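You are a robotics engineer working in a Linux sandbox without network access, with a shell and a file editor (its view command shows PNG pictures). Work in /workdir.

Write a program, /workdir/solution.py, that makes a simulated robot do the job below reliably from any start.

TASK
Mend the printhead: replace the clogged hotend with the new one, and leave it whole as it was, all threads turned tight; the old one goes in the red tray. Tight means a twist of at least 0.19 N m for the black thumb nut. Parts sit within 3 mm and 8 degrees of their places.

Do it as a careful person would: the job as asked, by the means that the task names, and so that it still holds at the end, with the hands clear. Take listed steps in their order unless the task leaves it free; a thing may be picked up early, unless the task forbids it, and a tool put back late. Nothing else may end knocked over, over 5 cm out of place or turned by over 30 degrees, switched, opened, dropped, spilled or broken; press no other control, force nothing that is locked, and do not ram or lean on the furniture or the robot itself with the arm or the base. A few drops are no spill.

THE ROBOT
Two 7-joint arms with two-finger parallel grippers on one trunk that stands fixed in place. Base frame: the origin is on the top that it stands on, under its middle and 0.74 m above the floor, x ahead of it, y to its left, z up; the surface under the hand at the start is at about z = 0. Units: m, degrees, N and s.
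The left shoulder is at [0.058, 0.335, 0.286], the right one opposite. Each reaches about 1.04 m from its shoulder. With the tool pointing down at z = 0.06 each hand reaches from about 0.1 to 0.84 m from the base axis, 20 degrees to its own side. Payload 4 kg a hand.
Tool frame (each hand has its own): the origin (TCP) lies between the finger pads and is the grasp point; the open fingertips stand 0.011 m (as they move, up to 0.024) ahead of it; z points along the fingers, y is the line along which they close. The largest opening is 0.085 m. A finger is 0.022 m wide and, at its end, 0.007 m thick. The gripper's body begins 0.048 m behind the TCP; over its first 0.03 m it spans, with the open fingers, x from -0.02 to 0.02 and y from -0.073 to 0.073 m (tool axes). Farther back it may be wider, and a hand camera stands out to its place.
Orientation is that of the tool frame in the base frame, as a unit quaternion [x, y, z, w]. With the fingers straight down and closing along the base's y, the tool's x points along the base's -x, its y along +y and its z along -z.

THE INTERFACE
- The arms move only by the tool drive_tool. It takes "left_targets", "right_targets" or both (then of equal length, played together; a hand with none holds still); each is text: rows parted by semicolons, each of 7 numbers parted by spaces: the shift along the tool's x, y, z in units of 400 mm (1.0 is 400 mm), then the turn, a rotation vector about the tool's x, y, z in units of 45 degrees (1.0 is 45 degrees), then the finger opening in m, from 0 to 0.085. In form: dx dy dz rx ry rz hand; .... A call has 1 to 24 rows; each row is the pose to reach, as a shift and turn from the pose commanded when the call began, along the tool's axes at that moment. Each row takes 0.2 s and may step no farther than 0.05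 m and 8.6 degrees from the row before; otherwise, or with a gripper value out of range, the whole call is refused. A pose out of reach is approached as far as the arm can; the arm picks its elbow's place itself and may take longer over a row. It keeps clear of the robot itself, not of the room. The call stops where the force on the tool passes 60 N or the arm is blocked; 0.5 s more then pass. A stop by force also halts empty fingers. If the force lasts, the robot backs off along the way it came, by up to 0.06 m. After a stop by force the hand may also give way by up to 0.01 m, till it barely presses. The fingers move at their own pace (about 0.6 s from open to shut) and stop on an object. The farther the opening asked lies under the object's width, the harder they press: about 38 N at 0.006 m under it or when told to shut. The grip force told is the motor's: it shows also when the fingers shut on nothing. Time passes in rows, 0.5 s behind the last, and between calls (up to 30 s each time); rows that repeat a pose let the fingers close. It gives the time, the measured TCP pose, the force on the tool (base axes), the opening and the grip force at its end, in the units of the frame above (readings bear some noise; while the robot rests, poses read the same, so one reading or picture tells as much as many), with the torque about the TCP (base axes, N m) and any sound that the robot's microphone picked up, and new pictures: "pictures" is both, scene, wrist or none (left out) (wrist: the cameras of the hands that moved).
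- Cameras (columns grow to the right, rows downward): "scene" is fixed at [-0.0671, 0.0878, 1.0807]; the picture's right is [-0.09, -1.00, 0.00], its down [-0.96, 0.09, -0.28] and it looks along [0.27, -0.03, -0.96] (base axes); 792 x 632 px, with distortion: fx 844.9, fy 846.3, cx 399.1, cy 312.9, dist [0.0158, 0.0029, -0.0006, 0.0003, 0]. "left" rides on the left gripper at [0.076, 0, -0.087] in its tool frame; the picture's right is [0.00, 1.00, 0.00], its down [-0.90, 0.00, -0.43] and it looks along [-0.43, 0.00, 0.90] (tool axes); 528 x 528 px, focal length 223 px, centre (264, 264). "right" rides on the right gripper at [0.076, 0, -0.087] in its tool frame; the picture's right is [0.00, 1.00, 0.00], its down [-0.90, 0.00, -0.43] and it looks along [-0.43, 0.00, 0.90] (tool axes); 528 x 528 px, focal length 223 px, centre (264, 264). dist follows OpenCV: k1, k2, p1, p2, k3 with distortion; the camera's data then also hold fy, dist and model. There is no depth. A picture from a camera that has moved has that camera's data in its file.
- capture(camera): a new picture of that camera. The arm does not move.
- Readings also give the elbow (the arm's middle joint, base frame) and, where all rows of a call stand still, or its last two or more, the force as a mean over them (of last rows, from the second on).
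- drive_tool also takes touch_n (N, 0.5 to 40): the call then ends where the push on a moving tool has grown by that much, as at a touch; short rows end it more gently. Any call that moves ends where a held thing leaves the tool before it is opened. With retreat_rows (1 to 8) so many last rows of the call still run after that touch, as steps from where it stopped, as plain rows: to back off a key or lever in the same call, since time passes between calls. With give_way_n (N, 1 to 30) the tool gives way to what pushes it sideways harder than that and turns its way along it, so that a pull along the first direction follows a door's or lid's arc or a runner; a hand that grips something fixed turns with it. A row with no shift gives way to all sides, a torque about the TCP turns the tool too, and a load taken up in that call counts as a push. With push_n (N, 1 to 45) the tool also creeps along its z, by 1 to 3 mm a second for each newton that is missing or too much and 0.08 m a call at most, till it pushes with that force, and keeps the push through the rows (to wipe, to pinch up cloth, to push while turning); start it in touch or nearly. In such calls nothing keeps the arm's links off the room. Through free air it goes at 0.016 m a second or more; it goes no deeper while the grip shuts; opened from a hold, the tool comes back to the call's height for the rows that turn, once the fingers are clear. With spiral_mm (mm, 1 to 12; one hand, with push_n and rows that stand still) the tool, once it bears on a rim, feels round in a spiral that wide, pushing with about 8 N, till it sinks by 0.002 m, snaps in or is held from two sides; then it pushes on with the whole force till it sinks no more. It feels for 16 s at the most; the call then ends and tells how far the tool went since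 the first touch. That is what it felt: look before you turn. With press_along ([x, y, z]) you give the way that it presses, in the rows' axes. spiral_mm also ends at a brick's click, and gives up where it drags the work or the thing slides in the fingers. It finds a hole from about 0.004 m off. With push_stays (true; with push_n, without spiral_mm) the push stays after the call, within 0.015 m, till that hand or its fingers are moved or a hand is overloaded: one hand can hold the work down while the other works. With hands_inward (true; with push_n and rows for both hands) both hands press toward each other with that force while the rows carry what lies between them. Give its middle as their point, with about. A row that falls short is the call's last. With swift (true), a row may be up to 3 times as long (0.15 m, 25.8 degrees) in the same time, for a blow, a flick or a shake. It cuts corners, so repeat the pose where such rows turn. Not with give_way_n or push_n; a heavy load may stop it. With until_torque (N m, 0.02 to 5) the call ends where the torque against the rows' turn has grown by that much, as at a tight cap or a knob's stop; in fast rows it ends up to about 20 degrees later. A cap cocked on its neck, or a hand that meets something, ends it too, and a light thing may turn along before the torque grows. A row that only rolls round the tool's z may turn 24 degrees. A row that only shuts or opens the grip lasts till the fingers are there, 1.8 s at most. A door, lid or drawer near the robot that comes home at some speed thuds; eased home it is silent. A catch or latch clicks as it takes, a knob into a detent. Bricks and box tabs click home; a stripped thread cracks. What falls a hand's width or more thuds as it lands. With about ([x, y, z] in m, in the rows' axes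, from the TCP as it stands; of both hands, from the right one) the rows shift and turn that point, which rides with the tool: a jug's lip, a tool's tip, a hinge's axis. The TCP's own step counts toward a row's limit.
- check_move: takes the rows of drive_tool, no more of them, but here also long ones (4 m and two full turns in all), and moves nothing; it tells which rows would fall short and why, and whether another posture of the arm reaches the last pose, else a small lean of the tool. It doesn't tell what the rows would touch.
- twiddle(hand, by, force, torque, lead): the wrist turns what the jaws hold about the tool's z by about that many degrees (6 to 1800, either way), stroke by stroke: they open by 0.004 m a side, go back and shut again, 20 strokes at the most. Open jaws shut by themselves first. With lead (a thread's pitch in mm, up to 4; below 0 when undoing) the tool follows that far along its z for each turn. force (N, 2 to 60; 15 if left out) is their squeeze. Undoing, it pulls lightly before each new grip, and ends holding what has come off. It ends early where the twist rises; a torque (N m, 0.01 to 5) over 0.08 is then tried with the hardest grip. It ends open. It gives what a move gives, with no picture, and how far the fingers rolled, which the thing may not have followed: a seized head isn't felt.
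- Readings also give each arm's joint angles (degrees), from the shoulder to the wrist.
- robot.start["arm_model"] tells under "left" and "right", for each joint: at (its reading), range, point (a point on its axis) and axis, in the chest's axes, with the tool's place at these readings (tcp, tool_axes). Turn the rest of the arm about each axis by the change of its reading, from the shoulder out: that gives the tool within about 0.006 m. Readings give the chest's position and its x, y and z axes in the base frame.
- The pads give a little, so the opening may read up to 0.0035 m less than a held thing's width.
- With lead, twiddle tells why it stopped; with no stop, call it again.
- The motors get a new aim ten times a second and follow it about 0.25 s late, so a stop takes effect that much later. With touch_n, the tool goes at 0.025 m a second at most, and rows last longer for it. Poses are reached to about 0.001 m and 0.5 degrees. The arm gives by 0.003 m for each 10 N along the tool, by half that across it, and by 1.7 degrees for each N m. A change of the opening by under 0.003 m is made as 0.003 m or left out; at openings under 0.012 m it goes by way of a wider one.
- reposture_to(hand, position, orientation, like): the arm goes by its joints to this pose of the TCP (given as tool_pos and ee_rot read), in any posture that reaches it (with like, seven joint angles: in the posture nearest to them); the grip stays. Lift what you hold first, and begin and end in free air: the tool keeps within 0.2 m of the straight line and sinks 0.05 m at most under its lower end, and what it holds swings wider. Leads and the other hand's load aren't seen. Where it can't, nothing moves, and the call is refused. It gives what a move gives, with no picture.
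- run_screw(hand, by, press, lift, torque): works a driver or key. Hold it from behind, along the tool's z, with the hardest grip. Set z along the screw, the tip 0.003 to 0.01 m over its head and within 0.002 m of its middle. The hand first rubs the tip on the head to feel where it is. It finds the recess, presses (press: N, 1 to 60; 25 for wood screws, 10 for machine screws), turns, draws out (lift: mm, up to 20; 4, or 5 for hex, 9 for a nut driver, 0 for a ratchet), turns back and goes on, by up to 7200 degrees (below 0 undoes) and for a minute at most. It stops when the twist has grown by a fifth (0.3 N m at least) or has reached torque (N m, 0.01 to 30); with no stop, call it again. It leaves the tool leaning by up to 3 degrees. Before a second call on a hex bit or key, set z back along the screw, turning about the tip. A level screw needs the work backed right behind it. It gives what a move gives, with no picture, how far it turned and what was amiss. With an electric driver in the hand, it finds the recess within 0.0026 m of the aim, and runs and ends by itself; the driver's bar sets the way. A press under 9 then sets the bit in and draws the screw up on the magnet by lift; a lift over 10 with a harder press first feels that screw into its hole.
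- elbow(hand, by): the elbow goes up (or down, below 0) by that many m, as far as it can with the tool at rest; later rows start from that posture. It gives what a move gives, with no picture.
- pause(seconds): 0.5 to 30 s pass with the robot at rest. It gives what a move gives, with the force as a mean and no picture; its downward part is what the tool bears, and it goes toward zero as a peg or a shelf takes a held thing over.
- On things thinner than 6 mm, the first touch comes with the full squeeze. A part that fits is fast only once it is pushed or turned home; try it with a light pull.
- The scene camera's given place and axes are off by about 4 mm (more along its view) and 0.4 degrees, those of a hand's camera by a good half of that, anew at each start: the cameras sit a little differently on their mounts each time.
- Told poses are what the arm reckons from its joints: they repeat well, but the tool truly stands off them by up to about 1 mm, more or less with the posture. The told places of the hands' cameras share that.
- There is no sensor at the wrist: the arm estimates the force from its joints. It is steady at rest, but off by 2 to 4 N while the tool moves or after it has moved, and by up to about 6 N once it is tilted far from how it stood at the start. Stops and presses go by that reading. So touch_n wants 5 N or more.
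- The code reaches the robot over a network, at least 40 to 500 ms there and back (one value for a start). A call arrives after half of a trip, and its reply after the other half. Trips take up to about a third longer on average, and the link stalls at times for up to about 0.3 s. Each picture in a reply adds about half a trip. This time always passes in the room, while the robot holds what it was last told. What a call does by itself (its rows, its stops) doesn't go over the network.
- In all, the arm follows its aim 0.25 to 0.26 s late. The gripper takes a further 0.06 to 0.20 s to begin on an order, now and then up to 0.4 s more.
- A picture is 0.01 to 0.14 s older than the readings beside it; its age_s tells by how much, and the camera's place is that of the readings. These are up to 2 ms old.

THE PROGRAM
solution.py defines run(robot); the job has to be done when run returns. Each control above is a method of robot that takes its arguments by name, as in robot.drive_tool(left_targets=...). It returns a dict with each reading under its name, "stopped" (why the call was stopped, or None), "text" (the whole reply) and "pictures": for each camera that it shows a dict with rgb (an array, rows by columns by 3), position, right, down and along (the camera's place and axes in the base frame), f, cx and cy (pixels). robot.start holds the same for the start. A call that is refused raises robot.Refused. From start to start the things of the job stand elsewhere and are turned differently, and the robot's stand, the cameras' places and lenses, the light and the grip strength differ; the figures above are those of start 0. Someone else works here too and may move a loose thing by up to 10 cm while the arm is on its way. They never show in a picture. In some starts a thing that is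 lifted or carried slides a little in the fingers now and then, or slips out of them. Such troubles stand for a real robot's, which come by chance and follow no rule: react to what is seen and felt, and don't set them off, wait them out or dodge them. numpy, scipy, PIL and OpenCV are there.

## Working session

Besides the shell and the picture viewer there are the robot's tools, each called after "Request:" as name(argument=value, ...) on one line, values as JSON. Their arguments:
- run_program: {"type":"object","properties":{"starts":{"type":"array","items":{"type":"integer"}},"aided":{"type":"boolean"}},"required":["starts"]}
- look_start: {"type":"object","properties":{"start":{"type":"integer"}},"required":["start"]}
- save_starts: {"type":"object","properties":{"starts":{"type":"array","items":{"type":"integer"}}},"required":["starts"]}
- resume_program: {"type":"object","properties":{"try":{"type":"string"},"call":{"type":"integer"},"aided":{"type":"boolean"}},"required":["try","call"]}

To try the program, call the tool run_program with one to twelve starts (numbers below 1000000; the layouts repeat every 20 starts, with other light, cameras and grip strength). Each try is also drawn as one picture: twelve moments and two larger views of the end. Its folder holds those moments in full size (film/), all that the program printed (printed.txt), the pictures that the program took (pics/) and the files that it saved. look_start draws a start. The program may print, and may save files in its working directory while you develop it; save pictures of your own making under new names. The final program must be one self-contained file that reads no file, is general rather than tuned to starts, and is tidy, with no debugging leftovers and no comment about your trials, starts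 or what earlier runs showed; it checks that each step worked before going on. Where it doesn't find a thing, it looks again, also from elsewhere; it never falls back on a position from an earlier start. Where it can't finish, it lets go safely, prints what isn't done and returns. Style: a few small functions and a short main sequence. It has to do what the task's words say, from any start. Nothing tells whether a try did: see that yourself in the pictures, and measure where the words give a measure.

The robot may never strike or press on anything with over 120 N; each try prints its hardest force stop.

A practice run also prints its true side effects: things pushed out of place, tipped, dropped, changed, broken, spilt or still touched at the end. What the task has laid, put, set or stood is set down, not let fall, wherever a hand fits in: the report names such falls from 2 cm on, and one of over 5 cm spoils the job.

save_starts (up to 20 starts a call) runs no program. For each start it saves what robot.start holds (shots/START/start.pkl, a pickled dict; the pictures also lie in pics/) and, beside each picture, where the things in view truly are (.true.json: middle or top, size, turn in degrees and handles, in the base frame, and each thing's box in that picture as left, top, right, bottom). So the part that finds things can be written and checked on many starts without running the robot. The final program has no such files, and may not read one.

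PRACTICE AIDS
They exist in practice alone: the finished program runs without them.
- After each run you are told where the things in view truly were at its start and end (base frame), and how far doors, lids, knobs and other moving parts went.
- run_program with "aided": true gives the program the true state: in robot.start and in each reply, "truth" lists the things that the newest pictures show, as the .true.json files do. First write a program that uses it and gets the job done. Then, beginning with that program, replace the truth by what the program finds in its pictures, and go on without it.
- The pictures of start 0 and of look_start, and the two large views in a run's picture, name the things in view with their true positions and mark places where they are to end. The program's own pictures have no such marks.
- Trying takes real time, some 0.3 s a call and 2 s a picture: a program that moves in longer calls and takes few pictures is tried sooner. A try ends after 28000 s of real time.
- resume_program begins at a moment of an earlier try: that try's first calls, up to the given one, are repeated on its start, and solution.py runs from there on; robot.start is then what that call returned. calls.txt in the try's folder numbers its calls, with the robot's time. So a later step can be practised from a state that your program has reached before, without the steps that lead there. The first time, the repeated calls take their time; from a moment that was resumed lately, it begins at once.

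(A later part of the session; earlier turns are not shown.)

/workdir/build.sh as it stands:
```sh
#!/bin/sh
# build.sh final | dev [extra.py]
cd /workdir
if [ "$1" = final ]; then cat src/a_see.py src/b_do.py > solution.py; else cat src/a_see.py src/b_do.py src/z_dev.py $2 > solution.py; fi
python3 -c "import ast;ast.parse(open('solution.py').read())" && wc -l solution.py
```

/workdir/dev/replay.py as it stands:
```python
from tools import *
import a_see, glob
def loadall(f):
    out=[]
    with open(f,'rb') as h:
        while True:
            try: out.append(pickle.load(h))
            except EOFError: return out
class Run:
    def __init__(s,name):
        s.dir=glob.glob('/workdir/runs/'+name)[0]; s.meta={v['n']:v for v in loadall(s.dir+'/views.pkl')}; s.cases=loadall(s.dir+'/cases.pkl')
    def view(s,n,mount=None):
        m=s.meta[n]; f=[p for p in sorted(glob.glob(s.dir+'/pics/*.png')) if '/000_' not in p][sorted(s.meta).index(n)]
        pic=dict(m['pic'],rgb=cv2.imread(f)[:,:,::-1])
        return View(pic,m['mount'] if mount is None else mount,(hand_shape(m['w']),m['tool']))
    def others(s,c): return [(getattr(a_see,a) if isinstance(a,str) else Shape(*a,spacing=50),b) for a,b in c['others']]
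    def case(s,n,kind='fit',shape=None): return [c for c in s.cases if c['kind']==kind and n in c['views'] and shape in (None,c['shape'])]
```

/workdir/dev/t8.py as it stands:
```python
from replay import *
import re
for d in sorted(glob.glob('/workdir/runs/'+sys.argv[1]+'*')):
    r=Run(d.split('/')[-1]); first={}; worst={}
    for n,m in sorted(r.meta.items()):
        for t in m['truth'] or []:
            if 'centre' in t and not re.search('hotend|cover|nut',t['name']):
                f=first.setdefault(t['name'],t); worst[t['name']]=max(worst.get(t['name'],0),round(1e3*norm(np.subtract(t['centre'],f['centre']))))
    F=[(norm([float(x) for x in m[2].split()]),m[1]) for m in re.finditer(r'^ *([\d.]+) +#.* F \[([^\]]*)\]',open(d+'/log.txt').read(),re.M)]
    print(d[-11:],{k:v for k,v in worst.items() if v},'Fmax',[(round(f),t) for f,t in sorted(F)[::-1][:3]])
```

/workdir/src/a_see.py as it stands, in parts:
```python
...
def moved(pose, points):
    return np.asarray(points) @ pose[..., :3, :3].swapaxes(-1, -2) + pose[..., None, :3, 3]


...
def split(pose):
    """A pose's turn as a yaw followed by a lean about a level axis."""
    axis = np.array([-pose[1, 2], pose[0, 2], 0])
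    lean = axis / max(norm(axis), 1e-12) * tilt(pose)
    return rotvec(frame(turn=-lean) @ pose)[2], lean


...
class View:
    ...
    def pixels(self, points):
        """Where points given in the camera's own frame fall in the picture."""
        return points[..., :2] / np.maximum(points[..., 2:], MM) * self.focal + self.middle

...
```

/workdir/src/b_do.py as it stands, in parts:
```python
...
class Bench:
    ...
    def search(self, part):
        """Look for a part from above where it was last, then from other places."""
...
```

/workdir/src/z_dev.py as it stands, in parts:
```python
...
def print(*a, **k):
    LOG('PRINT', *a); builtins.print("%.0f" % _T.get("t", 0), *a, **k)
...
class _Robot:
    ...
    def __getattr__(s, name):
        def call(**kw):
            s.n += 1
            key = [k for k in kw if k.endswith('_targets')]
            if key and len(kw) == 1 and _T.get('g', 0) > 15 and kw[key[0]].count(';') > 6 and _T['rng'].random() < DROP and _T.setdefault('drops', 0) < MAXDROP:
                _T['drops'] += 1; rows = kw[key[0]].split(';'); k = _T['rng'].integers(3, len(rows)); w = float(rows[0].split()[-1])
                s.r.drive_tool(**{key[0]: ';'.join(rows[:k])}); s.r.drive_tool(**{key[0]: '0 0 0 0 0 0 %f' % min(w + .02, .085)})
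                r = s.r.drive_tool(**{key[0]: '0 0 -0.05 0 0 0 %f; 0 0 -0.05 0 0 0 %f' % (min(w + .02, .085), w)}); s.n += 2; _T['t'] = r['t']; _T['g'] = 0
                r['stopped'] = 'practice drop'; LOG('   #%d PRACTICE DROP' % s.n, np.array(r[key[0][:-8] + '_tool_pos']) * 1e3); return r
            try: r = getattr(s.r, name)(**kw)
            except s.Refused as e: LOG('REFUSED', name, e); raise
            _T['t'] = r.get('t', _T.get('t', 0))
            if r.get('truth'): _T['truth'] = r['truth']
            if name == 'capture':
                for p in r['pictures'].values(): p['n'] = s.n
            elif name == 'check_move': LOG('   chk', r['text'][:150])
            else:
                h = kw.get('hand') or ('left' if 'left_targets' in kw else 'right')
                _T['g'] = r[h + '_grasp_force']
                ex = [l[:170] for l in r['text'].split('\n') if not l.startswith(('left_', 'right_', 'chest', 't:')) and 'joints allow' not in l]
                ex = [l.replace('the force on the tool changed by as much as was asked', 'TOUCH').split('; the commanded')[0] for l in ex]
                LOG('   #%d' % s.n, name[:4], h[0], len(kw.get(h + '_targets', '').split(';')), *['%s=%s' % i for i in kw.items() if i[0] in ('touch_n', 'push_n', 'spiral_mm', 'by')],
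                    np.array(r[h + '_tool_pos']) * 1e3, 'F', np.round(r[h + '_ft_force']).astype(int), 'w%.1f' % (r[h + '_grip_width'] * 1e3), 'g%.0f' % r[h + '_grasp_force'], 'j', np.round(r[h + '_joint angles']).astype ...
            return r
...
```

```bash
cd /workdir/runs && python3 -c "
import cv2,numpy as np
f=['019_start110/pics/%s.png'%n for n in ('393_left','399_left','489_left','495_left','529_left')]+['019_start109/pics/%s.png'%n for n in ('397_right','432_right')]
cv2.imwrite('/workdir/v/n.png',np.hstack([cv2.resize(cv2.imread(x)[255:345,224:304],None,fx=2.7,fy=2.7,interpolation=cv2.INTER_CUBIC) for x in f]).astype(float).__mul__(1.8).clip(0,255).astype('uint8'))"
```

```text
(no output)
```

View /workdir/v/n.png

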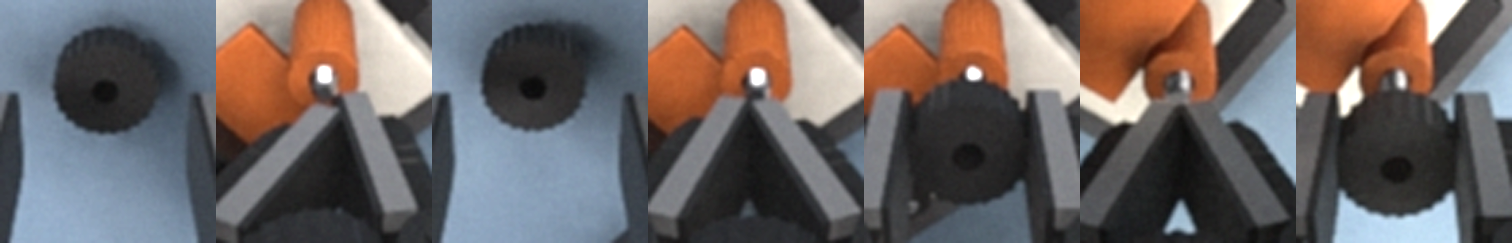

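```bash
cd /workdir && ./build.sh dev
```

```text
1279 solution.py
```

Request:
run_program(starts=[124,130,125,133,135,137,138,132,134,136], aided=true)

```text
start 124: the program ran to its end; ended at 1497 s after 359 calls; force stops 0; side effects: none; picture: runs/029_start124/film.png
truly, at the start (base frame, m): new hotend middle [0.154, 0.136, 0.011], turned -154.0 degrees; fan cover middle [0.375, 0.191, 0.046], turned -135.0 degrees; black thumb nut middle [0.411, 0.228, 0.069], turned -135.0 degrees; black thumb nut middle [0.338, 0.154, 0.069], turned -135.0 degrees; clogged hotend middle [0.374, 0.192, 0.037], turned -135.0 degrees; head scrap top [0.134, -0.064, 0.004], turned -135.0 degrees; leaflet middle [0.488, 0.015, 0.133], turned -152.0 degrees; red tray middle [0.134, -0.064, 0.014], turned -135.0 degrees
truly, at the end (base frame, m): new hotend middle [0.374, 0.192, 0.037], turned -135.0 degrees; fan cover middle [0.375, 0.19, 0.046], turned -135.0 degrees; black thumb nut middle [0.411, 0.228, 0.069], turned 37.0 degrees; black thumb nut middle [0.338, 0.154, 0.069], turned 95.0 degrees; clogged hotend middle [0.135, -0.063, 0.015], turned 180.0 degrees; head scrap top [0.134, -0.064, 0.004], turned -135.0 degrees; red tray middle [0.134, -0.064, 0.014], turned -135.0 degrees
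1496 The printhead is mended.

start 130: the program ran to its end; ended at 1489 s after 374 calls; force stops 0; side effects: none; picture: runs/029_start130/film.png
truly, at the start (base frame, m): new hotend middle [0.219, 0.205, 0.011], turned -81.0 degrees; fan cover middle [0.375, 0.191, 0.046], turned -135.0 degrees; black thumb nut middle [0.411, 0.228, 0.069], turned -135.0 degrees; black thumb nut middle [0.338, 0.154, 0.069], turned -135.0 degrees; clogged hotend middle [0.374, 0.192, 0.037], turned -135.0 degrees; head scrap top [0.171, 0.067, 0.004], turned -51.0 degrees; leaflet middle [0.542, 0.054, 0.133], turned -142.0 degrees; red tray middle [0.171, 0.067, 0.014], turned -51.0 degrees
truly, at the end (base frame, m): new hotend middle [0.374, 0.191, 0.037], turned -135.0 degrees; fan cover middle [0.375, 0.191, 0.046], turned -135.0 degrees; black thumb nut middle [0.411, 0.228, 0.069], turned -135.0 degrees; black thumb nut middle [0.338, 0.154, 0.069], turned -101.0 degrees; clogged hotend middle [0.17, 0.068, 0.015], turned -165.0 degrees; head scrap top [0.171, 0.067, 0.004], turned -51.0 degrees; red tray middle [0.171, 0.067, 0.014], turned -51.0 degrees
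950 Trouble: the thumb nut is not where it should be.
1488 The printhead is mended.

start 125: the program ran to its end; ended at 1395 s after 335 calls; force stops 0; side effects: none; picture: runs/029_start125/film.png
truly, at the start (base frame, m): new hotend middle [0.295, 0.04, 0.011], turned 127.0 degrees; fan cover middle [0.375, 0.191, 0.046], turned -135.0 degrees; black thumb nut middle [0.411, 0.228, 0.069], turned -135.0 degrees; black thumb nut middle [0.338, 0.154, 0.069], turned -135.0 degrees; clogged hotend middle [0.374, 0.192, 0.037], turned -135.0 degrees; head scrap top [0.148, 0.062, 0.004], turned -94.0 degrees; leaflet middle [0.602, 0.011, 0.133], turned -142.0 degrees; red tray middle [0.148, 0.062, 0.014], turned -94.0 degrees
truly, at the end (base frame, m): new hotend middle [0.374, 0.192, 0.037], turned -134.0 degrees; fan cover middle [0.375, 0.191, 0.046], turned -135.0 degrees; black thumb nut middle [0.411, 0.228, 0.069], turned -127.0 degrees; black thumb nut middle [0.338, 0.154, 0.069], turned -89.0 degrees; clogged hotend middle [0.149, 0.065, 0.015], turned 180.0 degrees; head scrap top [0.148, 0.062, 0.004], turned -94.0 degrees; calculator middle [0.234, -0.431, 0.01], turned -131.0 degrees; red tray middle [0.148, 0.062, 0.014], turned -94.0 degrees
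1395 The printhead is mended.

start 133: the program ran to its end; ended at 1463 s after 343 calls; force stops 0; side effects: none; picture: runs/029_start133/film.png
truly, at the start (base frame, m): new hotend middle [0.424, 0.084, 0.011], turned -51.0 degrees; fan cover middle [0.269, 0.085, 0.046], turned -135.0 degrees; black thumb nut middle [0.305, 0.122, 0.069], turned -135.0 degrees; black thumb nut middle [0.232, 0.048, 0.069], turned -135.0 degrees; clogged hotend middle [0.268, 0.086, 0.037], turned -135.0 degrees; head scrap top [0.2, -0.069, 0.004], turned 51.0 degrees; leaflet middle [0.521, -0.037, 0.133], turned -138.0 degrees; red tray middle [0.2, -0.069, 0.014], turned 51.0 degrees
truly, at the end (base frame, m): new hotend middle [0.268, 0.086, 0.037], turned -135.0 degrees; fan cover middle [0.269, 0.085, 0.046], turned -135.0 degrees; black thumb nut middle [0.305, 0.122, 0.069], turned -127.0 degrees; black thumb nut middle [0.232, 0.048, 0.069], turned -165.0 degrees; clogged hotend middle [0.2, -0.067, 0.015], turned -165.0 degrees; head scrap top [0.2, -0.069, 0.004], turned 51.0 degrees
1463 The printhead is mended.

start 135: the program ran to its end; ended at 1439 s after 356 calls; force stops 0; side effects: none; picture: runs/029_start135/film.png
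truly, at the start (base frame, m): new hotend middle [0.178, -0.035, 0.011], turned -133.0 degrees; fan cover middle [0.304, 0.12, 0.046], turned -135.0 degrees; black thumb nut middle [0.341, 0.157, 0.069], turned -135.0 degrees; black thumb nut middle [0.267, 0.084, 0.069], turned -135.0 degrees; clogged hotend middle [0.303, 0.121, 0.037], turned -135.0 degrees; head scrap top [0.064, -0.134, 0.004], turned -135.0 degrees; leaflet middle [0.494, -0.005, 0.133], turned -129.0 degrees
truly, at the end (base frame, m): new hotend middle [0.304, 0.12, 0.037], turned -135.0 degrees; fan cover middle [0.304, 0.12, 0.046], turned -135.0 degrees; black thumb nut middle [0.341, 0.157, 0.069], turned -152.0 degrees; black thumb nut middle [0.267, 0.084, 0.069], turned -102.0 degrees; clogged hotend middle [0.063, -0.135, 0.015], turned -180.0 degrees; head scrap top [0.064, -0.134, 0.004], turned -135.0 degrees; calculator middle [0.163, -0.502, 0.01], turned -131.0 degrees
1439 The printhead is mended.

start 137: the program ran to its end; ended at 1368 s after 324 calls; force stops 0; side effects: none; picture: runs/029_start137/film.png
truly, at the start (base frame, m): new hotend middle [0.181, -0.263, 0.011], turned 136.0 degrees; fan cover middle [0.233, -0.12, 0.046], turned -45.0 degrees; black thumb nut middle [0.197, -0.083, 0.069], turned -45.0 degrees; black thumb nut middle [0.27, -0.157, 0.069], turned -45.0 degrees; clogged hotend middle [0.233, -0.121, 0.037], turned -45.0 degrees; head scrap top [0.34, -0.31, 0.004], turned -84.0 degrees; leaflet middle [0.397, 0.07, 0.133], turned -54.0 degrees; red tray middle [0.34, -0.31, 0.014], turned -84.0 degrees
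truly, at the end (base frame, m): new hotend middle [0.233, -0.121, 0.037], turned -45.0 degrees; fan cover middle [0.233, -0.12, 0.046], turned -45.0 degrees; black thumb nut middle [0.197, -0.083, 0.069], turned 140.0 degrees; black thumb nut middle [0.27, -0.157, 0.069], turned -17.0 degrees; clogged hotend middle [0.342, -0.309, 0.015], turned 15.0 degrees; head scrap top [0.34, -0.311, 0.004], turned -84.0 degrees; leaflet middle [0.397, 0.07, 0.133], turned -54.0 degrees
1368 The printhead is mended.

start 138: the program ran to its end; ended at 1417 s after 347 calls; force stops 0; side effects: none; picture: runs/029_start138/film.png
truly, at the start (base frame, m): new hotend middle [0.227, -0.239, 0.011], turned -80.0 degrees; fan cover middle [0.233, -0.05, 0.046], turned -45.0 degrees; black thumb nut middle [0.197, -0.013, 0.069], turned -45.0 degrees; black thumb nut middle [0.27, -0.086, 0.069], turned -45.0 degrees; clogged hotend middle [0.233, -0.05, 0.037], turned -45.0 degrees; head scrap top [0.427, -0.211, 0.004], turned -155.0 degrees; leaflet middle [0.44, 0.071, 0.133], turned -40.0 degrees; red tray middle [0.427, -0.211, 0.014], turned -155.0 degrees
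truly, at the end (base frame, m): new hotend middle [0.232, -0.051, 0.037], turned -45.0 degrees; fan cover middle [0.233, -0.05, 0.046], turned -45.0 degrees; black thumb nut middle [0.197, -0.013, 0.069], turned 155.0 degrees; black thumb nut middle [0.27, -0.086, 0.069], turned -118.0 degrees; clogged hotend middle [0.428, -0.211, 0.015], turned 15.0 degrees; head scrap top [0.427, -0.211, 0.004], turned -155.0 degrees; leaflet middle [0.44, 0.071, 0.133], turned -40.0 degrees
1417 The printhead is mended.

start 132: the program ran to its end; ended at 1440 s after 339 calls; force stops 0; side effects: none; picture: runs/029_start132/film.png
truly, at the start (base frame, m): new hotend middle [0.228, -0.008, 0.011], turned -177.0 degrees; fan cover middle [0.23, 0.2, 0.046], turned -90.0 degrees; black thumb nut middle [0.23, 0.252, 0.069], turned -90.0 degrees; black thumb nut middle [0.23, 0.148, 0.069], turned -90.0 degrees; clogged hotend middle [0.229, 0.2, 0.037], turned -90.0 degrees; head scrap top [0.24, -0.15, 0.004], turned -90.0 degrees; leaflet middle [0.484, 0.144, 0.133], turned -75.0 degrees; red tray middle [0.24, -0.15, 0.014], turned -90.0 degrees; magnifying glass middle [0.58, 0.72, 0.009], turned -75.0 degrees
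truly, at the end (base frame, m): new hotend middle [0.229, 0.2, 0.037], turned -90.0 degrees; fan cover middle [0.23, 0.2, 0.046], turned -90.0 degrees; black thumb nut middle [0.23, 0.252, 0.069], turned 12.0 degrees; black thumb nut middle [0.23, 0.148, 0.069], turned -97.0 degrees; clogged hotend middle [0.244, -0.148, 0.015], turned 135.0 degrees; head scrap top [0.24, -0.15, 0.004], turned -90.0 degrees; red tray middle [0.24, -0.15, 0.014], turned -90.0 degrees
1440 The printhead is mended.

start 134: the program ran to its end; ended at 1440 s after 339 calls; force stops 0; side effects: none; picture: runs/029_start134/film.png
truly, at the start (base frame, m): new hotend middle [0.189, -0.043, 0.011], turned -85.0 degrees; fan cover middle [0.28, 0.2, 0.046], turned -90.0 degrees; black thumb nut middle [0.28, 0.252, 0.069], turned -90.0 degrees; black thumb nut middle [0.28, 0.148, 0.069], turned -90.0 degrees; clogged hotend middle [0.279, 0.2, 0.037], turned -90.0 degrees; head scrap top [0.29, -0.15, 0.004], turned -90.0 degrees; leaflet middle [0.5, 0.094, 0.133], turned -99.0 degrees; red tray middle [0.29, -0.15, 0.014], turned -90.0 degrees
truly, at the end (base frame, m): new hotend middle [0.279, 0.2, 0.037], turned -90.0 degrees; fan cover middle [0.28, 0.2, 0.046], turned -90.0 degrees; black thumb nut middle [0.28, 0.252, 0.069], turned -12.0 degrees; black thumb nut middle [0.28, 0.148, 0.069], turned -85.0 degrees; clogged hotend middle [0.292, -0.148, 0.015], turned 135.0 degrees; head scrap top [0.29, -0.15, 0.004], turned -90.0 degrees; red tray middle [0.29, -0.15, 0.014], turned -90.0 degrees
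1440 The printhead is mended.

start 136: the program ran to its end; ended at 1534 s after 383 calls; force stops 0; side effects: none; picture: runs/029_start136/film.png
truly, at the start (base frame, m): new hotend middle [0.212, 0.049, 0.011], turned -133.0 degrees; fan cover middle [0.28, 0.25, 0.046], turned -90.0 degrees; black thumb nut middle [0.28, 0.302, 0.069], turned -90.0 degrees; black thumb nut middle [0.28, 0.198, 0.069], turned -90.0 degrees; clogged hotend middle [0.279, 0.25, 0.037], turned -90.0 degrees; head scrap top [0.29, -0.1, 0.004], turned -90.0 degrees; leaflet middle [0.517, 0.131, 0.133], turned -77.0 degrees; red tray middle [0.29, -0.1, 0.014], turned -90.0 degrees
truly, at the end (base frame, m): new hotend middle [0.279, 0.25, 0.037], turned -90.0 degrees; fan cover middle [0.28, 0.25, 0.046], turned -90.0 degrees; black thumb nut middle [0.28, 0.302, 0.069], turned 0.0 degrees; black thumb nut middle [0.28, 0.198, 0.069], turned -128.0 degrees; clogged hotend middle [0.29, -0.102, 0.015], turned 135.0 degrees; head scrap top [0.29, -0.1, 0.004], turned -90.0 degrees; red tray middle [0.29, -0.1, 0.014], turned -90.0 degrees
1534 The printhead is mended.
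```

```bash
cd /workdir/dev && python3 t8.py 029; cd ..; for r in runs/029*; do echo $(basename $r) $(grep -o "down ([^y]*" $r/log.txt | sed 's/down //; s/\.[0-9]//g'); done; grep -h -o "stopped:.*" runs/029*/log.txt runs/017*/log.txt | sed 's/[0-9]\+ degrees//' | sort | uniq -c; grep -h "twid" runs/029_start136/log.txt | sed 's/ j \[[^]]*\]//' | cut -c1-260
```

```text
29_start124 {} Fmax [(5, '496.6'), (4, '1040.3'), (4, '1283.7')]
29_start125 {} Fmax [(7, '1186.8'), (6, '1183.9'), (5, '738.9')]
29_start130 {} Fmax [(9, '1271.9'), (8, '1270.2'), (5, '857.3')]
29_start132 {} Fmax [(7, '962.4'), (7, '1202.0'), (5, '965.0')]
29_start133 {} Fmax [(10, '981.5'), (7, '979.7'), (6, '982.4')]
29_start134 {} Fmax [(7, '1229.1'), (7, '989.8'), (6, '130.1')]
29_start135 {} Fmax [(8, '992.5'), (5, '1181.8'), (5, '1181.0')]
29_start136 {} Fmax [(8, '1082.7'), (6, '1085.4'), (6, '1322.7')]
29_start137 {'red tray': 1} Fmax [(8, '1149.7'), (6, '1157.7'), (6, '1156.0')]
29_start138 {} Fmax [(11, '972.2'), (10, '1207.0'), (7, '1207.8')]
029_start124 (500 270 7 (260 100 7 (460 380 20 (134 -63 14 (134 -63 14
029_start125 (500 270 7 (270 100 7 (460 380 20 (148 61 14 (148 62 14
029_start130 (500 270 7 (290 90 7 (450 390 20 (171 65 14 (169 69 14
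029_start132 (300 50 7 (300 -20 7 (410 -230 20 (240 -150 19 (240 -151 18
029_start133 (390 170 7 (380 240 7 (500 220 20 (200 -67 14 (199 -67 14
029_start134 (290 50 7 (220 40 7 (390 -320 20 (290 -149 14 (291 -149 14
029_start135 (420 210 7 (230 0 7 (390 330 20 (63 -134 14 (63 -134 14
029_start136 (300 100 7 (250 50 7 (390 -270 20 (289 -101 14 (289 -102 14 (350 30 12
029_start137 (190 40 7 (370 -190 7 (280 -10 20 (340 -309 14 (340 -307 14
029_start138 (360 -120 7 (320 -150 7 (120 -150 20 (425 -209 14 (427 -210 14
     40 stopped: it has come off its thread and is still held
     80 stopped: the twist at the wrist rose to the torque asked for
 323.7    #89 twid r 1 by=-1800 [280.  301.9  89.6] F [ 0  0 -2] w36.0 g0 fingers rolled: -920.0 strokes: 6
 394.4    #90 twid r 1 by=-1800 [280.3 301.9  91. ] F [ 0 -1 -2] w36.0 g0 fingers rolled: -720.0 strokes: 5
 445.6    #91 twid r 1 by=-1800 [281.  302.5  98.6] F [ 0  0 -3] w24.0 g46 fingers rolled: -540.0 strokes: 4 stopped: it has come off its thread and is still held
 559.7    #124 twid r 1 by=-1800 [280.  198.2  90.1] F [ 1 -1 -2] w36.0 g0 fingers rolled: -850.0 strokes: 5
 630.0    #125 twid r 1 by=-1800 [280.2 198.6  92.6] F [ 0 -1 -2] w36.0 g0 fingers rolled: -720.0 strokes: 5
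 697.1    #126 twid r 1 by=-1800 [280.  197.9  99.8] F [ 0 -2 -2] w24.0 g46 fingers rolled: -710.0 strokes: 5 stopped: it has come off its thread and is still held
1144.6    #332 twid r 1 by=1800 [280.6 302.6  92.9] F [ 0 -1 -2] w37.2 g0 fingers rolled: 780.0 strokes: 5
1216.8    #333 twid r 1 by=1800 [279.8 301.8  90. ] F [ 0 -1 -1] w36.0 g0 fingers rolled: 900.0 strokes: 6
1255.1    #334 twid r 1 by=1800 [280.1 302.1  89.1] F [-1  0 -2] w36.0 g0 fingers rolled: 270.0 strokes: 4 stopped: the twist at the wrist rose to the torque asked for
1267.1    #335 twid r 1 by=60 [280.5 302.2  89. ] F [ 0 -1 -3] w36.3 g0 fingers rolled: 10.0 strokes: 2 stopped: the twist at the wrist rose to the torque asked for
1383.5    #368 twid r 1 by=1800 [280.  197.7  89.8] F [ 0  0 -3] w37.5 g0 fingers rolled: 810.0 strokes: 6
1455.1    #369 twid r 1 by=1800 [279.7 197.1  88.8] F [ 0 -1 -2] w36.3 g0 fingers rolled: 890.0 strokes: 6
1493.3    #370 twid r 1 by=1800 [281.  198.2  87.8] F [ 0  0 -2] w37.2 g0 fingers rolled: 244.0 strokes: 4 stopped: the twist at the wrist rose to the torque asked for
1505.5    #371 twid r 1 by=60 [281.8 197.9  87.9] F [ 0 -1 -2] w36.3 g0 fingers rolled: 11.0 strokes: 2 stopped: the twist at the wrist rose to the torque asked for
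```

```bash
cd /workdir && cat src/x_drop.py && echo "DROP, MAXDROP = 0.2, 4" > src/x_drop.py && ./build.sh dev src/x_drop.py
```

```text
DROP = 0.35
1280 solution.py
```

Request:
run_program(starts=[144,153,157,146,141,152,155,140], aided=true)

```text
start 144: the program ran to its end; ended at 1494 s after 561 calls; force stops 0; side effects: none; picture: runs/030_start144/film.png
truly, at the start (base frame, m): new hotend middle [0.154, 0.136, 0.011], turned -154.0 degrees; fan cover middle [0.375, 0.191, 0.046], turned -135.0 degrees; black thumb nut middle [0.411, 0.228, 0.069], turned -135.0 degrees; black thumb nut middle [0.338, 0.154, 0.069], turned -135.0 degrees; clogged hotend middle [0.374, 0.192, 0.037], turned -135.0 degrees; head scrap top [0.134, -0.064, 0.004], turned -135.0 degrees; leaflet middle [0.488, 0.015, 0.133], turned -152.0 degrees; red tray middle [0.134, -0.064, 0.014], turned -135.0 degrees
truly, at the end (base frame, m): new hotend middle [0.139, 0.366, 0.011], turned -35.0 degrees; fan cover middle [0.46, 0.38, 0.02], turned 0.0 degrees; black thumb nut middle [0.498, 0.27, 0.007], turned 135.0 degrees; black thumb nut middle [0.26, 0.1, 0.007], turned -178.0 degrees; clogged hotend middle [0.135, -0.064, 0.015], turned 180.0 degrees; head scrap top [0.134, -0.064, 0.004], turned -135.0 degrees; red tray middle [0.134, -0.064, 0.014], turned -135.0 degrees
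942 Trouble: the new hotend left the fingers.
994 Trouble: the fingers cannot get at the new hotend.
1054 Trouble: the fingers cannot get at the new hotend.
1114 Trouble: the fingers cannot get at the new hotend.
1173 Trouble: the fingers cannot get at the new hotend.
1233 Trouble: the fingers cannot get at the new hotend.
1293 Trouble: the fingers cannot get at the new hotend.
1351 Trouble: the fingers cannot get at the new hotend.
1409 Trouble: the fingers cannot get at the new hotend.
1469 Trouble: the fingers cannot get at the new hotend.
1494 Not done: put the new hotend in; put the fan cover back; screw a thumb nut on tight; screw a thumb nut on tight.

start 153: the program ran to its end; ended at 1677 s after 473 calls; force stops 0; side effects: none; picture: runs/030_start153/film.png
truly, at the start (base frame, m): new hotend middle [0.424, 0.084, 0.011], turned -51.0 degrees; fan cover middle [0.269, 0.085, 0.046], turned -135.0 degrees; black thumb nut middle [0.305, 0.122, 0.069], turned -135.0 degrees; black thumb nut middle [0.232, 0.048, 0.069], turned -135.0 degrees; clogged hotend middle [0.268, 0.086, 0.037], turned -135.0 degrees; head scrap top [0.2, -0.069, 0.004], turned 51.0 degrees; leaflet middle [0.521, -0.037, 0.133], turned -138.0 degrees; red tray middle [0.2, -0.069, 0.014], turned 51.0 degrees
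truly, at the end (base frame, m): new hotend middle [0.267, 0.086, 0.037], turned 45.0 degrees; fan cover middle [0.268, 0.085, 0.046], turned -135.0 degrees; black thumb nut middle [0.305, 0.122, 0.069], turned -104.0 degrees; black thumb nut middle [0.232, 0.048, 0.069], turned -174.0 degrees; clogged hotend middle [0.199, -0.068, 0.015], turned -165.0 degrees; head scrap top [0.2, -0.069, 0.004], turned 51.0 degrees
690 Trouble: the thumb nut left the fingers.
870 Trouble: the new hotend left the fingers.
1677 The printhead is mended.

start 157: the program ran to its end; ended at 1732 s after 440 calls; force stops 0; side effects: none; picture: runs/030_start157/film.png
truly, at the start (base frame, m): new hotend middle [0.181, -0.263, 0.011], turned 136.0 degrees; fan cover middle [0.233, -0.12, 0.046], turned -45.0 degrees; black thumb nut middle [0.197, -0.083, 0.069], turned -45.0 degrees; black thumb nut middle [0.27, -0.157, 0.069], turned -45.0 degrees; clogged hotend middle [0.233, -0.121, 0.037], turned -45.0 degrees; head scrap top [0.34, -0.31, 0.004], turned -84.0 degrees; leaflet middle [0.397, 0.07, 0.133], turned -54.0 degrees; red tray middle [0.34, -0.31, 0.014], turned -84.0 degrees
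truly, at the end (base frame, m): new hotend middle [0.233, -0.121, 0.037], turned -45.0 degrees; fan cover middle [0.233, -0.12, 0.046], turned -45.0 degrees; black thumb nut middle [0.197, -0.083, 0.069], turned -14.0 degrees; black thumb nut middle [0.27, -0.157, 0.069], turned -104.0 degrees; clogged hotend middle [0.338, -0.311, 0.015], turned 15.0 degrees; head scrap top [0.34, -0.311, 0.004], turned -84.0 degrees; leaflet middle [0.397, 0.07, 0.133], turned -54.0 degrees
881 Trouble: the new hotend has shifted in the fingers.
885 Trouble: the new hotend left the fingers.
1107 Trouble: the fan cover left the fingers.
1732 The printhead is mended.

start 146: the program ran to its end; ended at 1746 s after 427 calls; force stops 0; side effects: none; picture: runs/030_start146/film.png
truly, at the start (base frame, m): new hotend middle [0.228, 0.422, 0.011], turned 108.0 degrees; fan cover middle [0.28, 0.25, 0.046], turned -90.0 degrees; black thumb nut middle [0.28, 0.302, 0.069], turned -90.0 degrees; black thumb nut middle [0.28, 0.198, 0.069], turned -90.0 degrees; clogged hotend middle [0.279, 0.25, 0.037], turned -90.0 degrees; head scrap top [0.29, -0.1, 0.004], turned -90.0 degrees; leaflet middle [0.52, 0.186, 0.133], turned -92.0 degrees; red tray middle [0.29, -0.1, 0.014], turned -90.0 degrees; magnifying glass middle [0.63, 0.77, 0.009], turned -75.0 degrees
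truly, at the end (base frame, m): new hotend middle [0.279, 0.25, 0.037], turned -90.0 degrees; fan cover middle [0.28, 0.25, 0.046], turned -90.0 degrees; black thumb nut middle [0.28, 0.302, 0.069], turned -6.0 degrees; black thumb nut middle [0.28, 0.198, 0.069], turned -119.0 degrees; clogged hotend middle [0.288, -0.101, 0.015], turned 150.0 degrees; head scrap top [0.29, -0.1, 0.004], turned -90.0 degrees; red tray middle [0.29, -0.1, 0.014], turned -90.0 degrees
750 Trouble: the fan cover left the fingers.
902 Trouble: the new hotend left the fingers.
1112 Trouble: the fan cover left the fingers.
1746 The printhead is mended.

start 141: the program ran to its end; ended at 1394 s after 336 calls; force stops 0; side effects: none; picture: runs/030_start141/film.png
truly, at the start (base frame, m): new hotend middle [0.339, -0.045, 0.011], turned 34.0 degrees; fan cover middle [0.233, -0.05, 0.046], turned -45.0 degrees; black thumb nut middle [0.197, -0.013, 0.069], turned -45.0 degrees; black thumb nut middle [0.27, -0.086, 0.069], turned -45.0 degrees; clogged hotend middle [0.233, -0.05, 0.037], turned -45.0 degrees; head scrap top [0.404, -0.139, 0.004], turned -137.0 degrees; leaflet middle [0.478, 0.088, 0.133], turned -34.0 degrees; red tray middle [0.404, -0.139, 0.014], turned -137.0 degrees
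truly, at the end (base frame, m): new hotend middle [0.232, -0.051, 0.037], turned -45.0 degrees; fan cover middle [0.234, -0.049, 0.046], turned -45.0 degrees; black thumb nut middle [0.197, -0.013, 0.069], turned 28.0 degrees; black thumb nut middle [0.27, -0.086, 0.069], turned -116.0 degrees; clogged hotend middle [0.405, -0.14, 0.015], turned -75.0 degrees; head scrap top [0.404, -0.139, 0.004], turned -137.0 degrees
644 Trouble: row 1 steps farther than a row can; nothing moved.
1394 The printhead is mended.

start 152: the program ran to its end; ended at 3115 s after 909 calls; force stops 0; side effects: none; picture: runs/030_start152/film.png
truly, at the start (base frame, m): new hotend middle [0.228, -0.008, 0.011], turned -177.0 degrees; fan cover middle [0.23, 0.2, 0.046], turned -90.0 degrees; black thumb nut middle [0.23, 0.252, 0.069], turned -90.0 degrees; black thumb nut middle [0.23, 0.148, 0.069], turned -90.0 degrees; clogged hotend middle [0.229, 0.2, 0.037], turned -90.0 degrees; head scrap top [0.24, -0.15, 0.004], turned -90.0 degrees; leaflet middle [0.484, 0.144, 0.133], turned -75.0 degrees; magnifying glass middle [0.58, 0.72, 0.009], turned -75.0 degrees; red tray middle [0.24, -0.15, 0.014], turned -90.0 degrees
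truly, at the end (base frame, m): new hotend middle [0.229, 0.2, 0.037], turned -90.0 degrees; fan cover middle [0.23, 0.2, 0.046], turned -90.0 degrees; black thumb nut middle [0.23, 0.252, 0.069], turned 81.0 degrees; black thumb nut middle [0.23, 0.148, 0.069], turned -115.0 degrees; clogged hotend middle [0.241, -0.151, 0.015], turned 136.0 degrees; head scrap top [0.24, -0.15, 0.004], turned -90.0 degrees; red tray middle [0.24, -0.15, 0.014], turned -90.0 degrees
410 Trouble: the thumb nut left the fingers.
679 Trouble: the thumb nut left the fingers.
992 Trouble: the thumb nut left the fingers.
1217 Trouble: the thumb nut is nowhere to be seen.
1389 Trouble: the thumb nut is nowhere to be seen.
1586 Trouble: the thumb nut is nowhere to be seen.
1812 Trouble: the thumb nut is nowhere to be seen.
2064 Trouble: the thumb nut is nowhere to be seen.
2142 Trouble: the arm was held up on its way.
2338 Trouble: the thumb nut is nowhere to be seen.
2818 Trouble: the thumb nut left the fingers.
3114 The printhead is mended.

start 155: the program ran to its end; ended at 1510 s after 349 calls; force stops 0; side effects: none; picture: runs/030_start155/film.png
truly, at the start (base frame, m): new hotend middle [0.178, -0.035, 0.011], turned -133.0 degrees; fan cover middle [0.304, 0.12, 0.046], turned -135.0 degrees; black thumb nut middle [0.341, 0.157, 0.069], turned -135.0 degrees; black thumb nut middle [0.267, 0.084, 0.069], turned -135.0 degrees; clogged hotend middle [0.303, 0.121, 0.037], turned -135.0 degrees; head scrap top [0.064, -0.134, 0.004], turned -135.0 degrees; leaflet middle [0.494, -0.005, 0.133], turned -129.0 degrees
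truly, at the end (base frame, m): new hotend middle [0.303, 0.122, 0.037], turned -135.0 degrees; fan cover middle [0.304, 0.121, 0.046], turned -135.0 degrees; black thumb nut middle [0.341, 0.157, 0.069], turned -138.0 degrees; black thumb nut middle [0.267, 0.084, 0.069], turned 109.0 degrees; clogged hotend middle [0.063, -0.134, 0.015], turned -180.0 degrees; head scrap top [0.064, -0.134, 0.004], turned -135.0 degrees; calculator middle [0.163, -0.502, 0.01], turned -131.0 degrees
1510 The printhead is mended.

start 140: the program ran to its end; ended at 1564 s after 420 calls; force stops 0; side effects: none; picture: runs/030_start140/film.png
truly, at the start (base frame, m): new hotend middle [0.254, 0.028, 0.011], turned 58.0 degrees; fan cover middle [0.23, 0.2, 0.046], turned -90.0 degrees; black thumb nut middle [0.23, 0.252, 0.069], turned -90.0 degrees; black thumb nut middle [0.23, 0.148, 0.069], turned -90.0 degrees; clogged hotend middle [0.229, 0.2, 0.037], turned -90.0 degrees; head scrap top [0.24, -0.15, 0.004], turned -90.0 degrees; leaflet middle [0.468, 0.251, 0.133], turned -79.0 degrees; red tray middle [0.24, -0.15, 0.014], turned -90.0 degrees
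truly, at the end (base frame, m): new hotend middle [0.229, 0.2, 0.037], turned -90.0 degrees; fan cover middle [0.23, 0.2, 0.046], turned -90.0 degrees; black thumb nut middle [0.23, 0.252, 0.069], turned 10.0 degrees; black thumb nut middle [0.23, 0.148, 0.069], turned 58.0 degrees; clogged hotend middle [0.244, -0.147, 0.015], turned 135.0 degrees; head scrap top [0.24, -0.15, 0.004], turned -90.0 degrees; red tray middle [0.24, -0.15, 0.014], turned -90.0 degrees
1166 Trouble: the thumb nut left the fingers.
1564 The printhead is mended.
```

```bash
cd /workdir; dev/lj 030_start141 636 650 | cut -c1-150; echo; grep -E "NEW_HOTEND" runs/030_start153/log.txt | grep -E "measure|\[[0-9]+, " | grep -v hunt | cut -c1-170 | tail -4; echo; dev/lj 030_start144 935 1060 "DROP|measure|PRINT|grip w" ; grep chk runs/030_start144/log.txt | awk '$1>990' | grep -o "row [0-9]*: [^;]*" | sed 's/row [0-9]*: //' | sort | uniq -c; grep -o -E "^ *[0-9.]+ +#[0-9]+ [a-z]+ [lr]" runs/030_start144/log.txt | awk '$1>930{if($4!=p)print " "$1,$4; p=$4}' | tr '\n' ';'; echo; grep -E "DROP|hunt|measure|PRINT" runs/030_start152/log.txt | awk '$1>980 && $1<1400' | sed 's/  */ /g; s/\[[0-9]*, [0-9, ]*\]//' | cut -c1-120 | head -32
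```

```text
 642.5 #117 twid r 1 by=-1800 [270.1 -86. 99.4] w24.0 g41 j [ 0 49 -77 125 59 59 168] fingers rolled: -720.0 strokes: 5 stopped: it has come off its t
 642.5 park
 644.3 #118 driv r 6 touch_n=10 [270.7 -86.3 104.9] w24.0 g41 j [ -1 49 -78 124 58 60 169]
 644.3 PRINT Trouble: row 1 steps farther than a row can; nothing moved.
 644.3 park
 646.2 #120 driv r 6 touch_n=10 [270.2 -86.6 109.5] w24.0 g41 j [ -1 50 -80 124 58 62 168]
 646.2 chk every row is in reach
 646.2 down (470.0 -240.0 7.1 y-30 t0.0) lean 0 cpu 0.0

 914.5   measure NEW_HOTEND [239, 241, 243] (447.6 55.7 11.8 y-75 t125.5) m0.79 TRUE [448.  55.  12.] y106 t57
 988.1   measure NEW_HOTEND [290, 292, 294] (475.8 172.7 10.8 y70 t79.8) m0.81 TRUE [476. 172.  11.] y-107 t98
1040.8   measure NEW_HOTEND [317, 319, 321] (479.4 189.9 10.6 y45 t0.0) m0.78 TRUE [480. 190.  11.] y-135 t180
1114.9   fit NEW_HOTEND [350, 352, 354] (267.2 85.9 37.0 y-135 t0.0) -> (266.8 86.1 36.4 y-135 t1.0) m0.69 TRUE [267.  86.  37.] y45 t180

 942.0 #227 PRACTICE DROP [288.9 182.1 125.3]
 942.0 PRINT Trouble: the new hotend left the fingers.
 993.9 measure NEW_HOTEND [242, 244, 246] (137.2 367.4 10.5 y-35 t180.0) m0.75 TRUE [139. 366. 11.] y-35 t180
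 993.9 PRINT Trouble: the fingers cannot get at the new hotend.
1054.4 measure NEW_HOTEND [276, 278, 280] (137.3 367.3 10.6 y-35 t180.0) m0.73 TRUE [139. 366. 11.] y-35 t180
1054.4 PRINT Trouble: the fingers cannot get at the new hotend.
    183 the arm would meet the robot's body
 932.6 r; 973.8 l; 976.9 r;
 991.5 #281 PRACTICE DROP [279.6 120.9 90.3]
 991.5 PRINT Trouble: the thumb nut left the fingers.
1013.2 hunt NUT  (246.8 193.3 29.5 y-24 t34.5) s0.08 TRUE [281. 122. 15.] y-109 t0
1013.2 hunt NUT  (245.8 191.8 29.8 y-29 t31.3) s0.08 TRUE [281. 122. 15.] y-109 t0
1013.2 hunt NUT  (-130.2 -239.5 61.0 y111 t64.0) s0.24 TRUE [298. 1. 7.] y-171 t0
1041.0 hunt NUT  (-130.0 -250.2 51.2 y169 t173.3) s0.00 TRUE [298. 1. 7.] y-171 t0
1041.0 measure NUT  (-130.0 -250.2 51.2 y169 t173.3) m0.00 TRUE [298. 1. 7.] y-171 t0
1064.8 hunt NUT  (258.6 132.6 15.7 y180 t48.1) s0.13 TRUE [281. 122. 15.] y-109 t0
1086.7 hunt NUT  (282.0 123.0 12.5 y171 t165.2) s0.27 TRUE [281. 122. 15.] y-109 t0
1086.7 measure NUT  (279.8 124.0 15.1 y-176 t0.0) m0.61 TRUE [281. 122. 15.] y-109 t0
1086.7 hunt NUT  (244.4 195.8 30.4 y-163 t85.1) s0.06 TRUE [281. 122. 15.] y-109 t0
1086.7 hunt NUT  (-163.5 -283.7 51.0 y-68 t92.8) s0.21 TRUE [298. 1. 7.] y-171 t0
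1131.3 hunt NUT  (-182.3 -251.4 70.2 y-171 t63.3) s0.00 TRUE [298. 1. 7.] y-171 t0
1131.3 measure NUT  (-182.3 -251.4 70.2 y-171 t63.3) m0.00 TRUE [298. 1. 7.] y-171 t0
1168.4 hunt NUT  (206.0 123.2 6.7 y3 t167.7) s0.29 TRUE [281. 122. 15.] y-109 t0
1189.7 hunt NUT  (255.0 127.0 14.4 y127 t143.6) s0.29 TRUE [281. 122. 15.] y-109 t0
1189.7 measure NUT  (255.7 129.1 16.1 y112 t122.7) m0.28 TRUE [281. 122. 15.] y-109 t0
1189.7 hunt NUT  (282.3 123.9 7.7 y-36 t19.5) s0.36 TRUE [281. 122. 15.] y-109 t0
1189.7 hunt NUT  (-159.5 -142.9 48.5 y-68 t35.3) s0.18 TRUE [298. 1. 7.] y-171 t0
1217.4 hunt NUT  (-166.3 -153.4 10.1 y-64 t121.6) s0.09 TRUE [298. 1. 7.] y-171 t0
1217.4 measure NUT  (-166.2 -151.0 9.9 y-74 t180.0) m0.59 TRUE [298. 1. 7.] y-171 t0
1217.4 PRINT Trouble: the thumb nut is nowhere to be seen.
1242.3 hunt NUT  (253.7 138.5 6.6 y17 t27.4) s0.05 TRUE [281. 122. 15.] y-109 t0
1242.3 hunt NUT  (248.1 138.0 6.2 y128 t148.1) s0.05 TRUE [281. 122. 15.] y-109 t0
1242.3 hunt NUT  (-113.5 -224.1 72.5 y-64 t77.4) s0.24 TRUE [298. 1. 7.] y-171 t0
1269.6 hunt NUT  (-121.8 -192.7 34.8 y177 t62.3) s0.01 TRUE [298. 1. 7.] y-171 t0
1269.6 measure NUT  (-121.8 -192.7 34.8 y177 t62.3) m0.00 TRUE [298. 1. 7.] y-171 t0
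1293.3 hunt NUT  (245.4 191.0 33.2 y22 t154.1) s0.06 TRUE [281. 122. 15.] y-109 t0
1293.3 hunt NUT  (244.8 188.4 31.0 y-153 t85.0) s0.06 TRUE [281. 122. 15.] y-109 t0
1293.3 hunt NUT  (-154.7 -255.4 46.7 y111 t84.5) s0.26 TRUE [298. 1. 7.] y-171 t0
1321.5 hunt NUT  (-155.0 -285.0 51.2 y163 t160.8) s0.00 TRUE [298. 1. 7.] y-171 t0
1321.5 measure NUT  (-155.0 -285.0 51.2 y163 t160.8) m0.00 TRUE [298. 1. 7.] y-171 t0
```

```bash
cd /workdir && sed -i "s/if key and len(kw) == 1 and _T/if name == 'drive_tool' and len(kw) == 1 and _T/" src/z_dev.py && cat > dev/t10.py <<'EOF'
import re,glob,numpy as np,sys
rows=[]
for f in sorted(glob.glob('/workdir/runs/0[123]*/log.txt')):
    s=None
    for l in open(f):
        if m:=re.search(r'hunt (\w+) .* s(-?[\d.]+)',l): s=float(m[2])
        if m:=re.search(r'measure (\w+) \[(\d+).*\((\S+) (\S+) (\S+) y\S+ t(\S+)\) m([\d.]+)(?: TRUE \[([^\]]*)\])?',l):
            p=np.array([float(m[k]) for k in (3,4,5)]); e=np.linalg.norm(p-np.array(m[8].split(),float)) if m[8] else 999
            rows.append((m[1],e<6,float(m[7]),s,round(p[0]),round(p[2]),round(float(m[6])),f.split('/')[-2],m[2]))
for sh in ('NUT','COVER','OLD_HOTEND','NEW_HOTEND'):
    T=sorted(r[2:] for r in rows if r[0]==sh and r[1]); F=sorted((r[2:] for r in rows if r[0]==sh and not r[1]),reverse=True)
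    print(sh,len(T),len(F)); print(' true lowest',[t[:5] for t in T[:8 if sh=='NUT' else 3]]); print(' true low score',sorted((t[1],t[0],t[3]) for t in T)[:5]); print(' false highest',[t[:5] for t in F[:8 if sh=='NUT' else 3]])
EOF
python3 dev/t10.py; cd dev; cat > t11.py <<'EOF'
from replay import *
out=[]
for name in ('030_start153','029_start133'):
    r=Run(name); cs=[c for c in r.cases if c['shape']=='NEW_HOTEND' and c['kind']=='fit']
    one=[c for c in cs if len(c['views'])==1]
    for c,n in ((one[-3],one[-3]['views'][0]),(one[-1],one[-1]['views'][0]),(cs[-1],cs[-1]['views'][0])):
        v=r.view(n); x,y=np.int32(v.pixels(moved(inv(v.pose),[c['out'][0][:3,3]]))[0])
        f=[p for p in sorted(glob.glob(r.dir+'/pics/*.png')) if '/000_' not in p][sorted(r.meta).index(n)]
        out.append(cv2.resize(cv2.imread(f)[y-75:y+75,x-45:x+45],None,fx=2.8,fy=2.8,interpolation=cv2.INTER_CUBIC))
cv2.imwrite('/workdir/v/n.png',(np.hstack(out)*1.4).clip(0,255).astype('uint8'))
EOF
python3 t11.py
```

```text
NUT 205 138
 true lowest [(0.6, 0.21, 280, 15, 0), (0.6, 0.67, 456, 5, 50), (0.6, 0.68, 456, 8, 127), (0.61, 0.27, 280, 15, 0), (0.61, 0.27, 280, 15, 0), (0.61, 0.68, 455, 8, 121), (0.61, 0.69, 455, 8, 121), (0.62, 0.17, 280, 15, 0)]
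 true low score [(0.17, 0.62, 15), (0.21, 0.6, 15), (0.21, 0.62, 15), (0.24, 0.67, 15), (0.27, 0.61, 15)]
 false highest [(0.64, 0.14, 291, 11, 0), (0.62, 0.15, 290, 10, 0), (0.61, 0.13, 292, 10, 0), (0.61, 0.12, 290, 14, 0), (0.6, 0.14, 293, 8, 180), (0.6, 0.14, 292, 10, 0), (0.6, 0.13, 297, 12, 72), (0.59, 0.13, 292, 10, 0)]
COVER 98 0
 true lowest [(0.59, 0.45, 465, 21, 90), (0.67, 0.34, 429, 21, 92), (0.67, 0.36, 242, 20, 90)]
 true low score [(0.34, 0.67, 21), (0.36, 0.67, 20), (0.39, 0.68, 21), (0.44, 0.67, 20), (0.44, 0.79, 17)]
 false highest []
OLD_HOTEND 61 0
 true lowest [(0.61, 0.18, 243, 15, 180), (0.62, 0.18, 240, 15, 180), (0.62, 0.18, 290, 16, 180)]
 true low score [(0.09, 0.69, 15), (0.12, 0.7, 15), (0.12, 0.72, 16), (0.13, 0.74, 15), (0.14, 0.64, 15)]
 false highest []
NEW_HOTEND 100 15
 true lowest [(0.57, 0.37, -25, 12, 90), (0.59, 0.37, -25, 12, 91), (0.61, 0.36, 227, 12, 0)]
 true low score [(0.36, 0.61, 12), (0.37, 0.57, 12), (0.37, 0.59, 12), (0.39, 0.67, 11), (0.39, 0.68, 11)]
 false highest [(0.57, 0.07, 220, 11, 0), (0.39, 0.16, 555, 9, 32), (0.38, 0.15, 555, 8, 20)]
```

View /workdir/v/n.png

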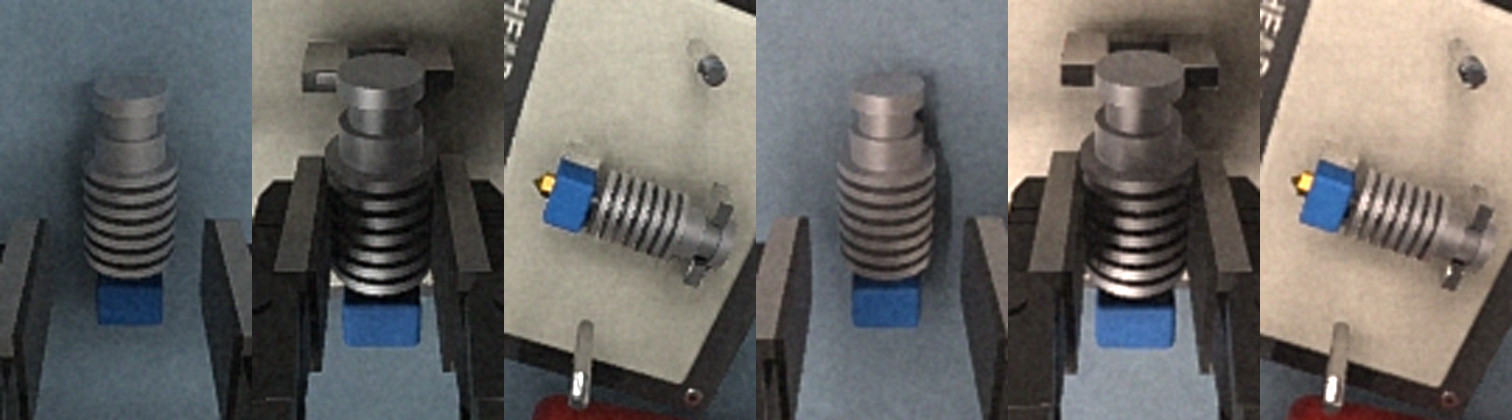

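```bash
cd /workdir && cat >> dev/t10.py <<'EOF'
print('newly accepted false',[r[2:] for r in rows if r[0]=='NUT' and not r[1] and r[2]>.5 and r[2]+r[3]>.8])
print('newly accepted true',[r[2:7] for r in rows if r[0]=='NUT' and r[1] and .7>=r[2]>.5 and r[2]+r[3]>.8])
print('newly rejected true',[r for r in rows if r[1] and r[2]+r[3]<(.8 if r[0]=='NUT' else .6)])
EOF
python3 dev/t10.py | tail -3; grep -h -E "hunt (JIG|HEAD|TRAY)" runs/0[23]*/log.txt | grep -v "\[0, 0" | awk '{for(i=1;i<=NF;i++) if($i~/^s-?[0-9]/) print $3,substr($i,2,3)}' | sort | uniq -c | tr '\n' ';'; echo; dev/lj 030_start152 2136 2143 | cut -c1-200
```

```text
newly accepted false []
newly accepted true [(0.63, 0.69, 456, 8, 128), (0.61, 0.69, 455, 8, 121), (0.61, 0.68, 455, 8, 121), (0.6, 0.68, 456, 8, 127), (0.6, 0.67, 456, 5, 50), (0.62, 0.67, 455, 8, 126), (0.64, 0.65, 456, 5, 50), (0.65, 0.69, 457, 5, 49), (0.66, 0.71, 457, 5, 49), (0.69, 0.46, 177, 13, 90), (0.61, 0.27, 280, 15, 0), (0.61, 0.27, 280, 15, 0), (0.6, 0.21, 280, 15, 0), (0.62, 0.21, 280, 15, 0), (0.66, 0.32, 280, 15, 0), (0.66, 0.33, 280, 15, 0), (0.65, 0.38, 280, 15, 0), (0.67, 0.24, 280, 15, 0)]
newly rejected true [('NUT', np.True_, 0.62, 0.17, 280, 15, 0, '030_start152', '582')]
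     14 HEAD 0.8;     15 HEAD 0.9;     13 HEAD 1.0;      3 JIG 0.6;      8 JIG 0.7;     11 TRAY 0.0;      2 TRAY 0.2;      4 TRAY 0.3;      5 TRAY 0.5;     14 TRAY 0.6;     12 TRAY 0.7;     15 TRAY 0.8;      6 TRAY 0.9;
2138.2 #659 driv l 20 [ 143.1 -131.8 140.9] w85.1 g0 j [104 35 37 97 -24 56 137] : row 19 (row 19: the other arm; short by 0.016 m and 2.0 degrees)
2142.4 #660 driv l 18 [291.3 170.1 130.5] w85.1 g0 j [ 79 19 56 132 -25 40 145]
2142.4 PRINT Trouble: the arm was held up on its way.
```

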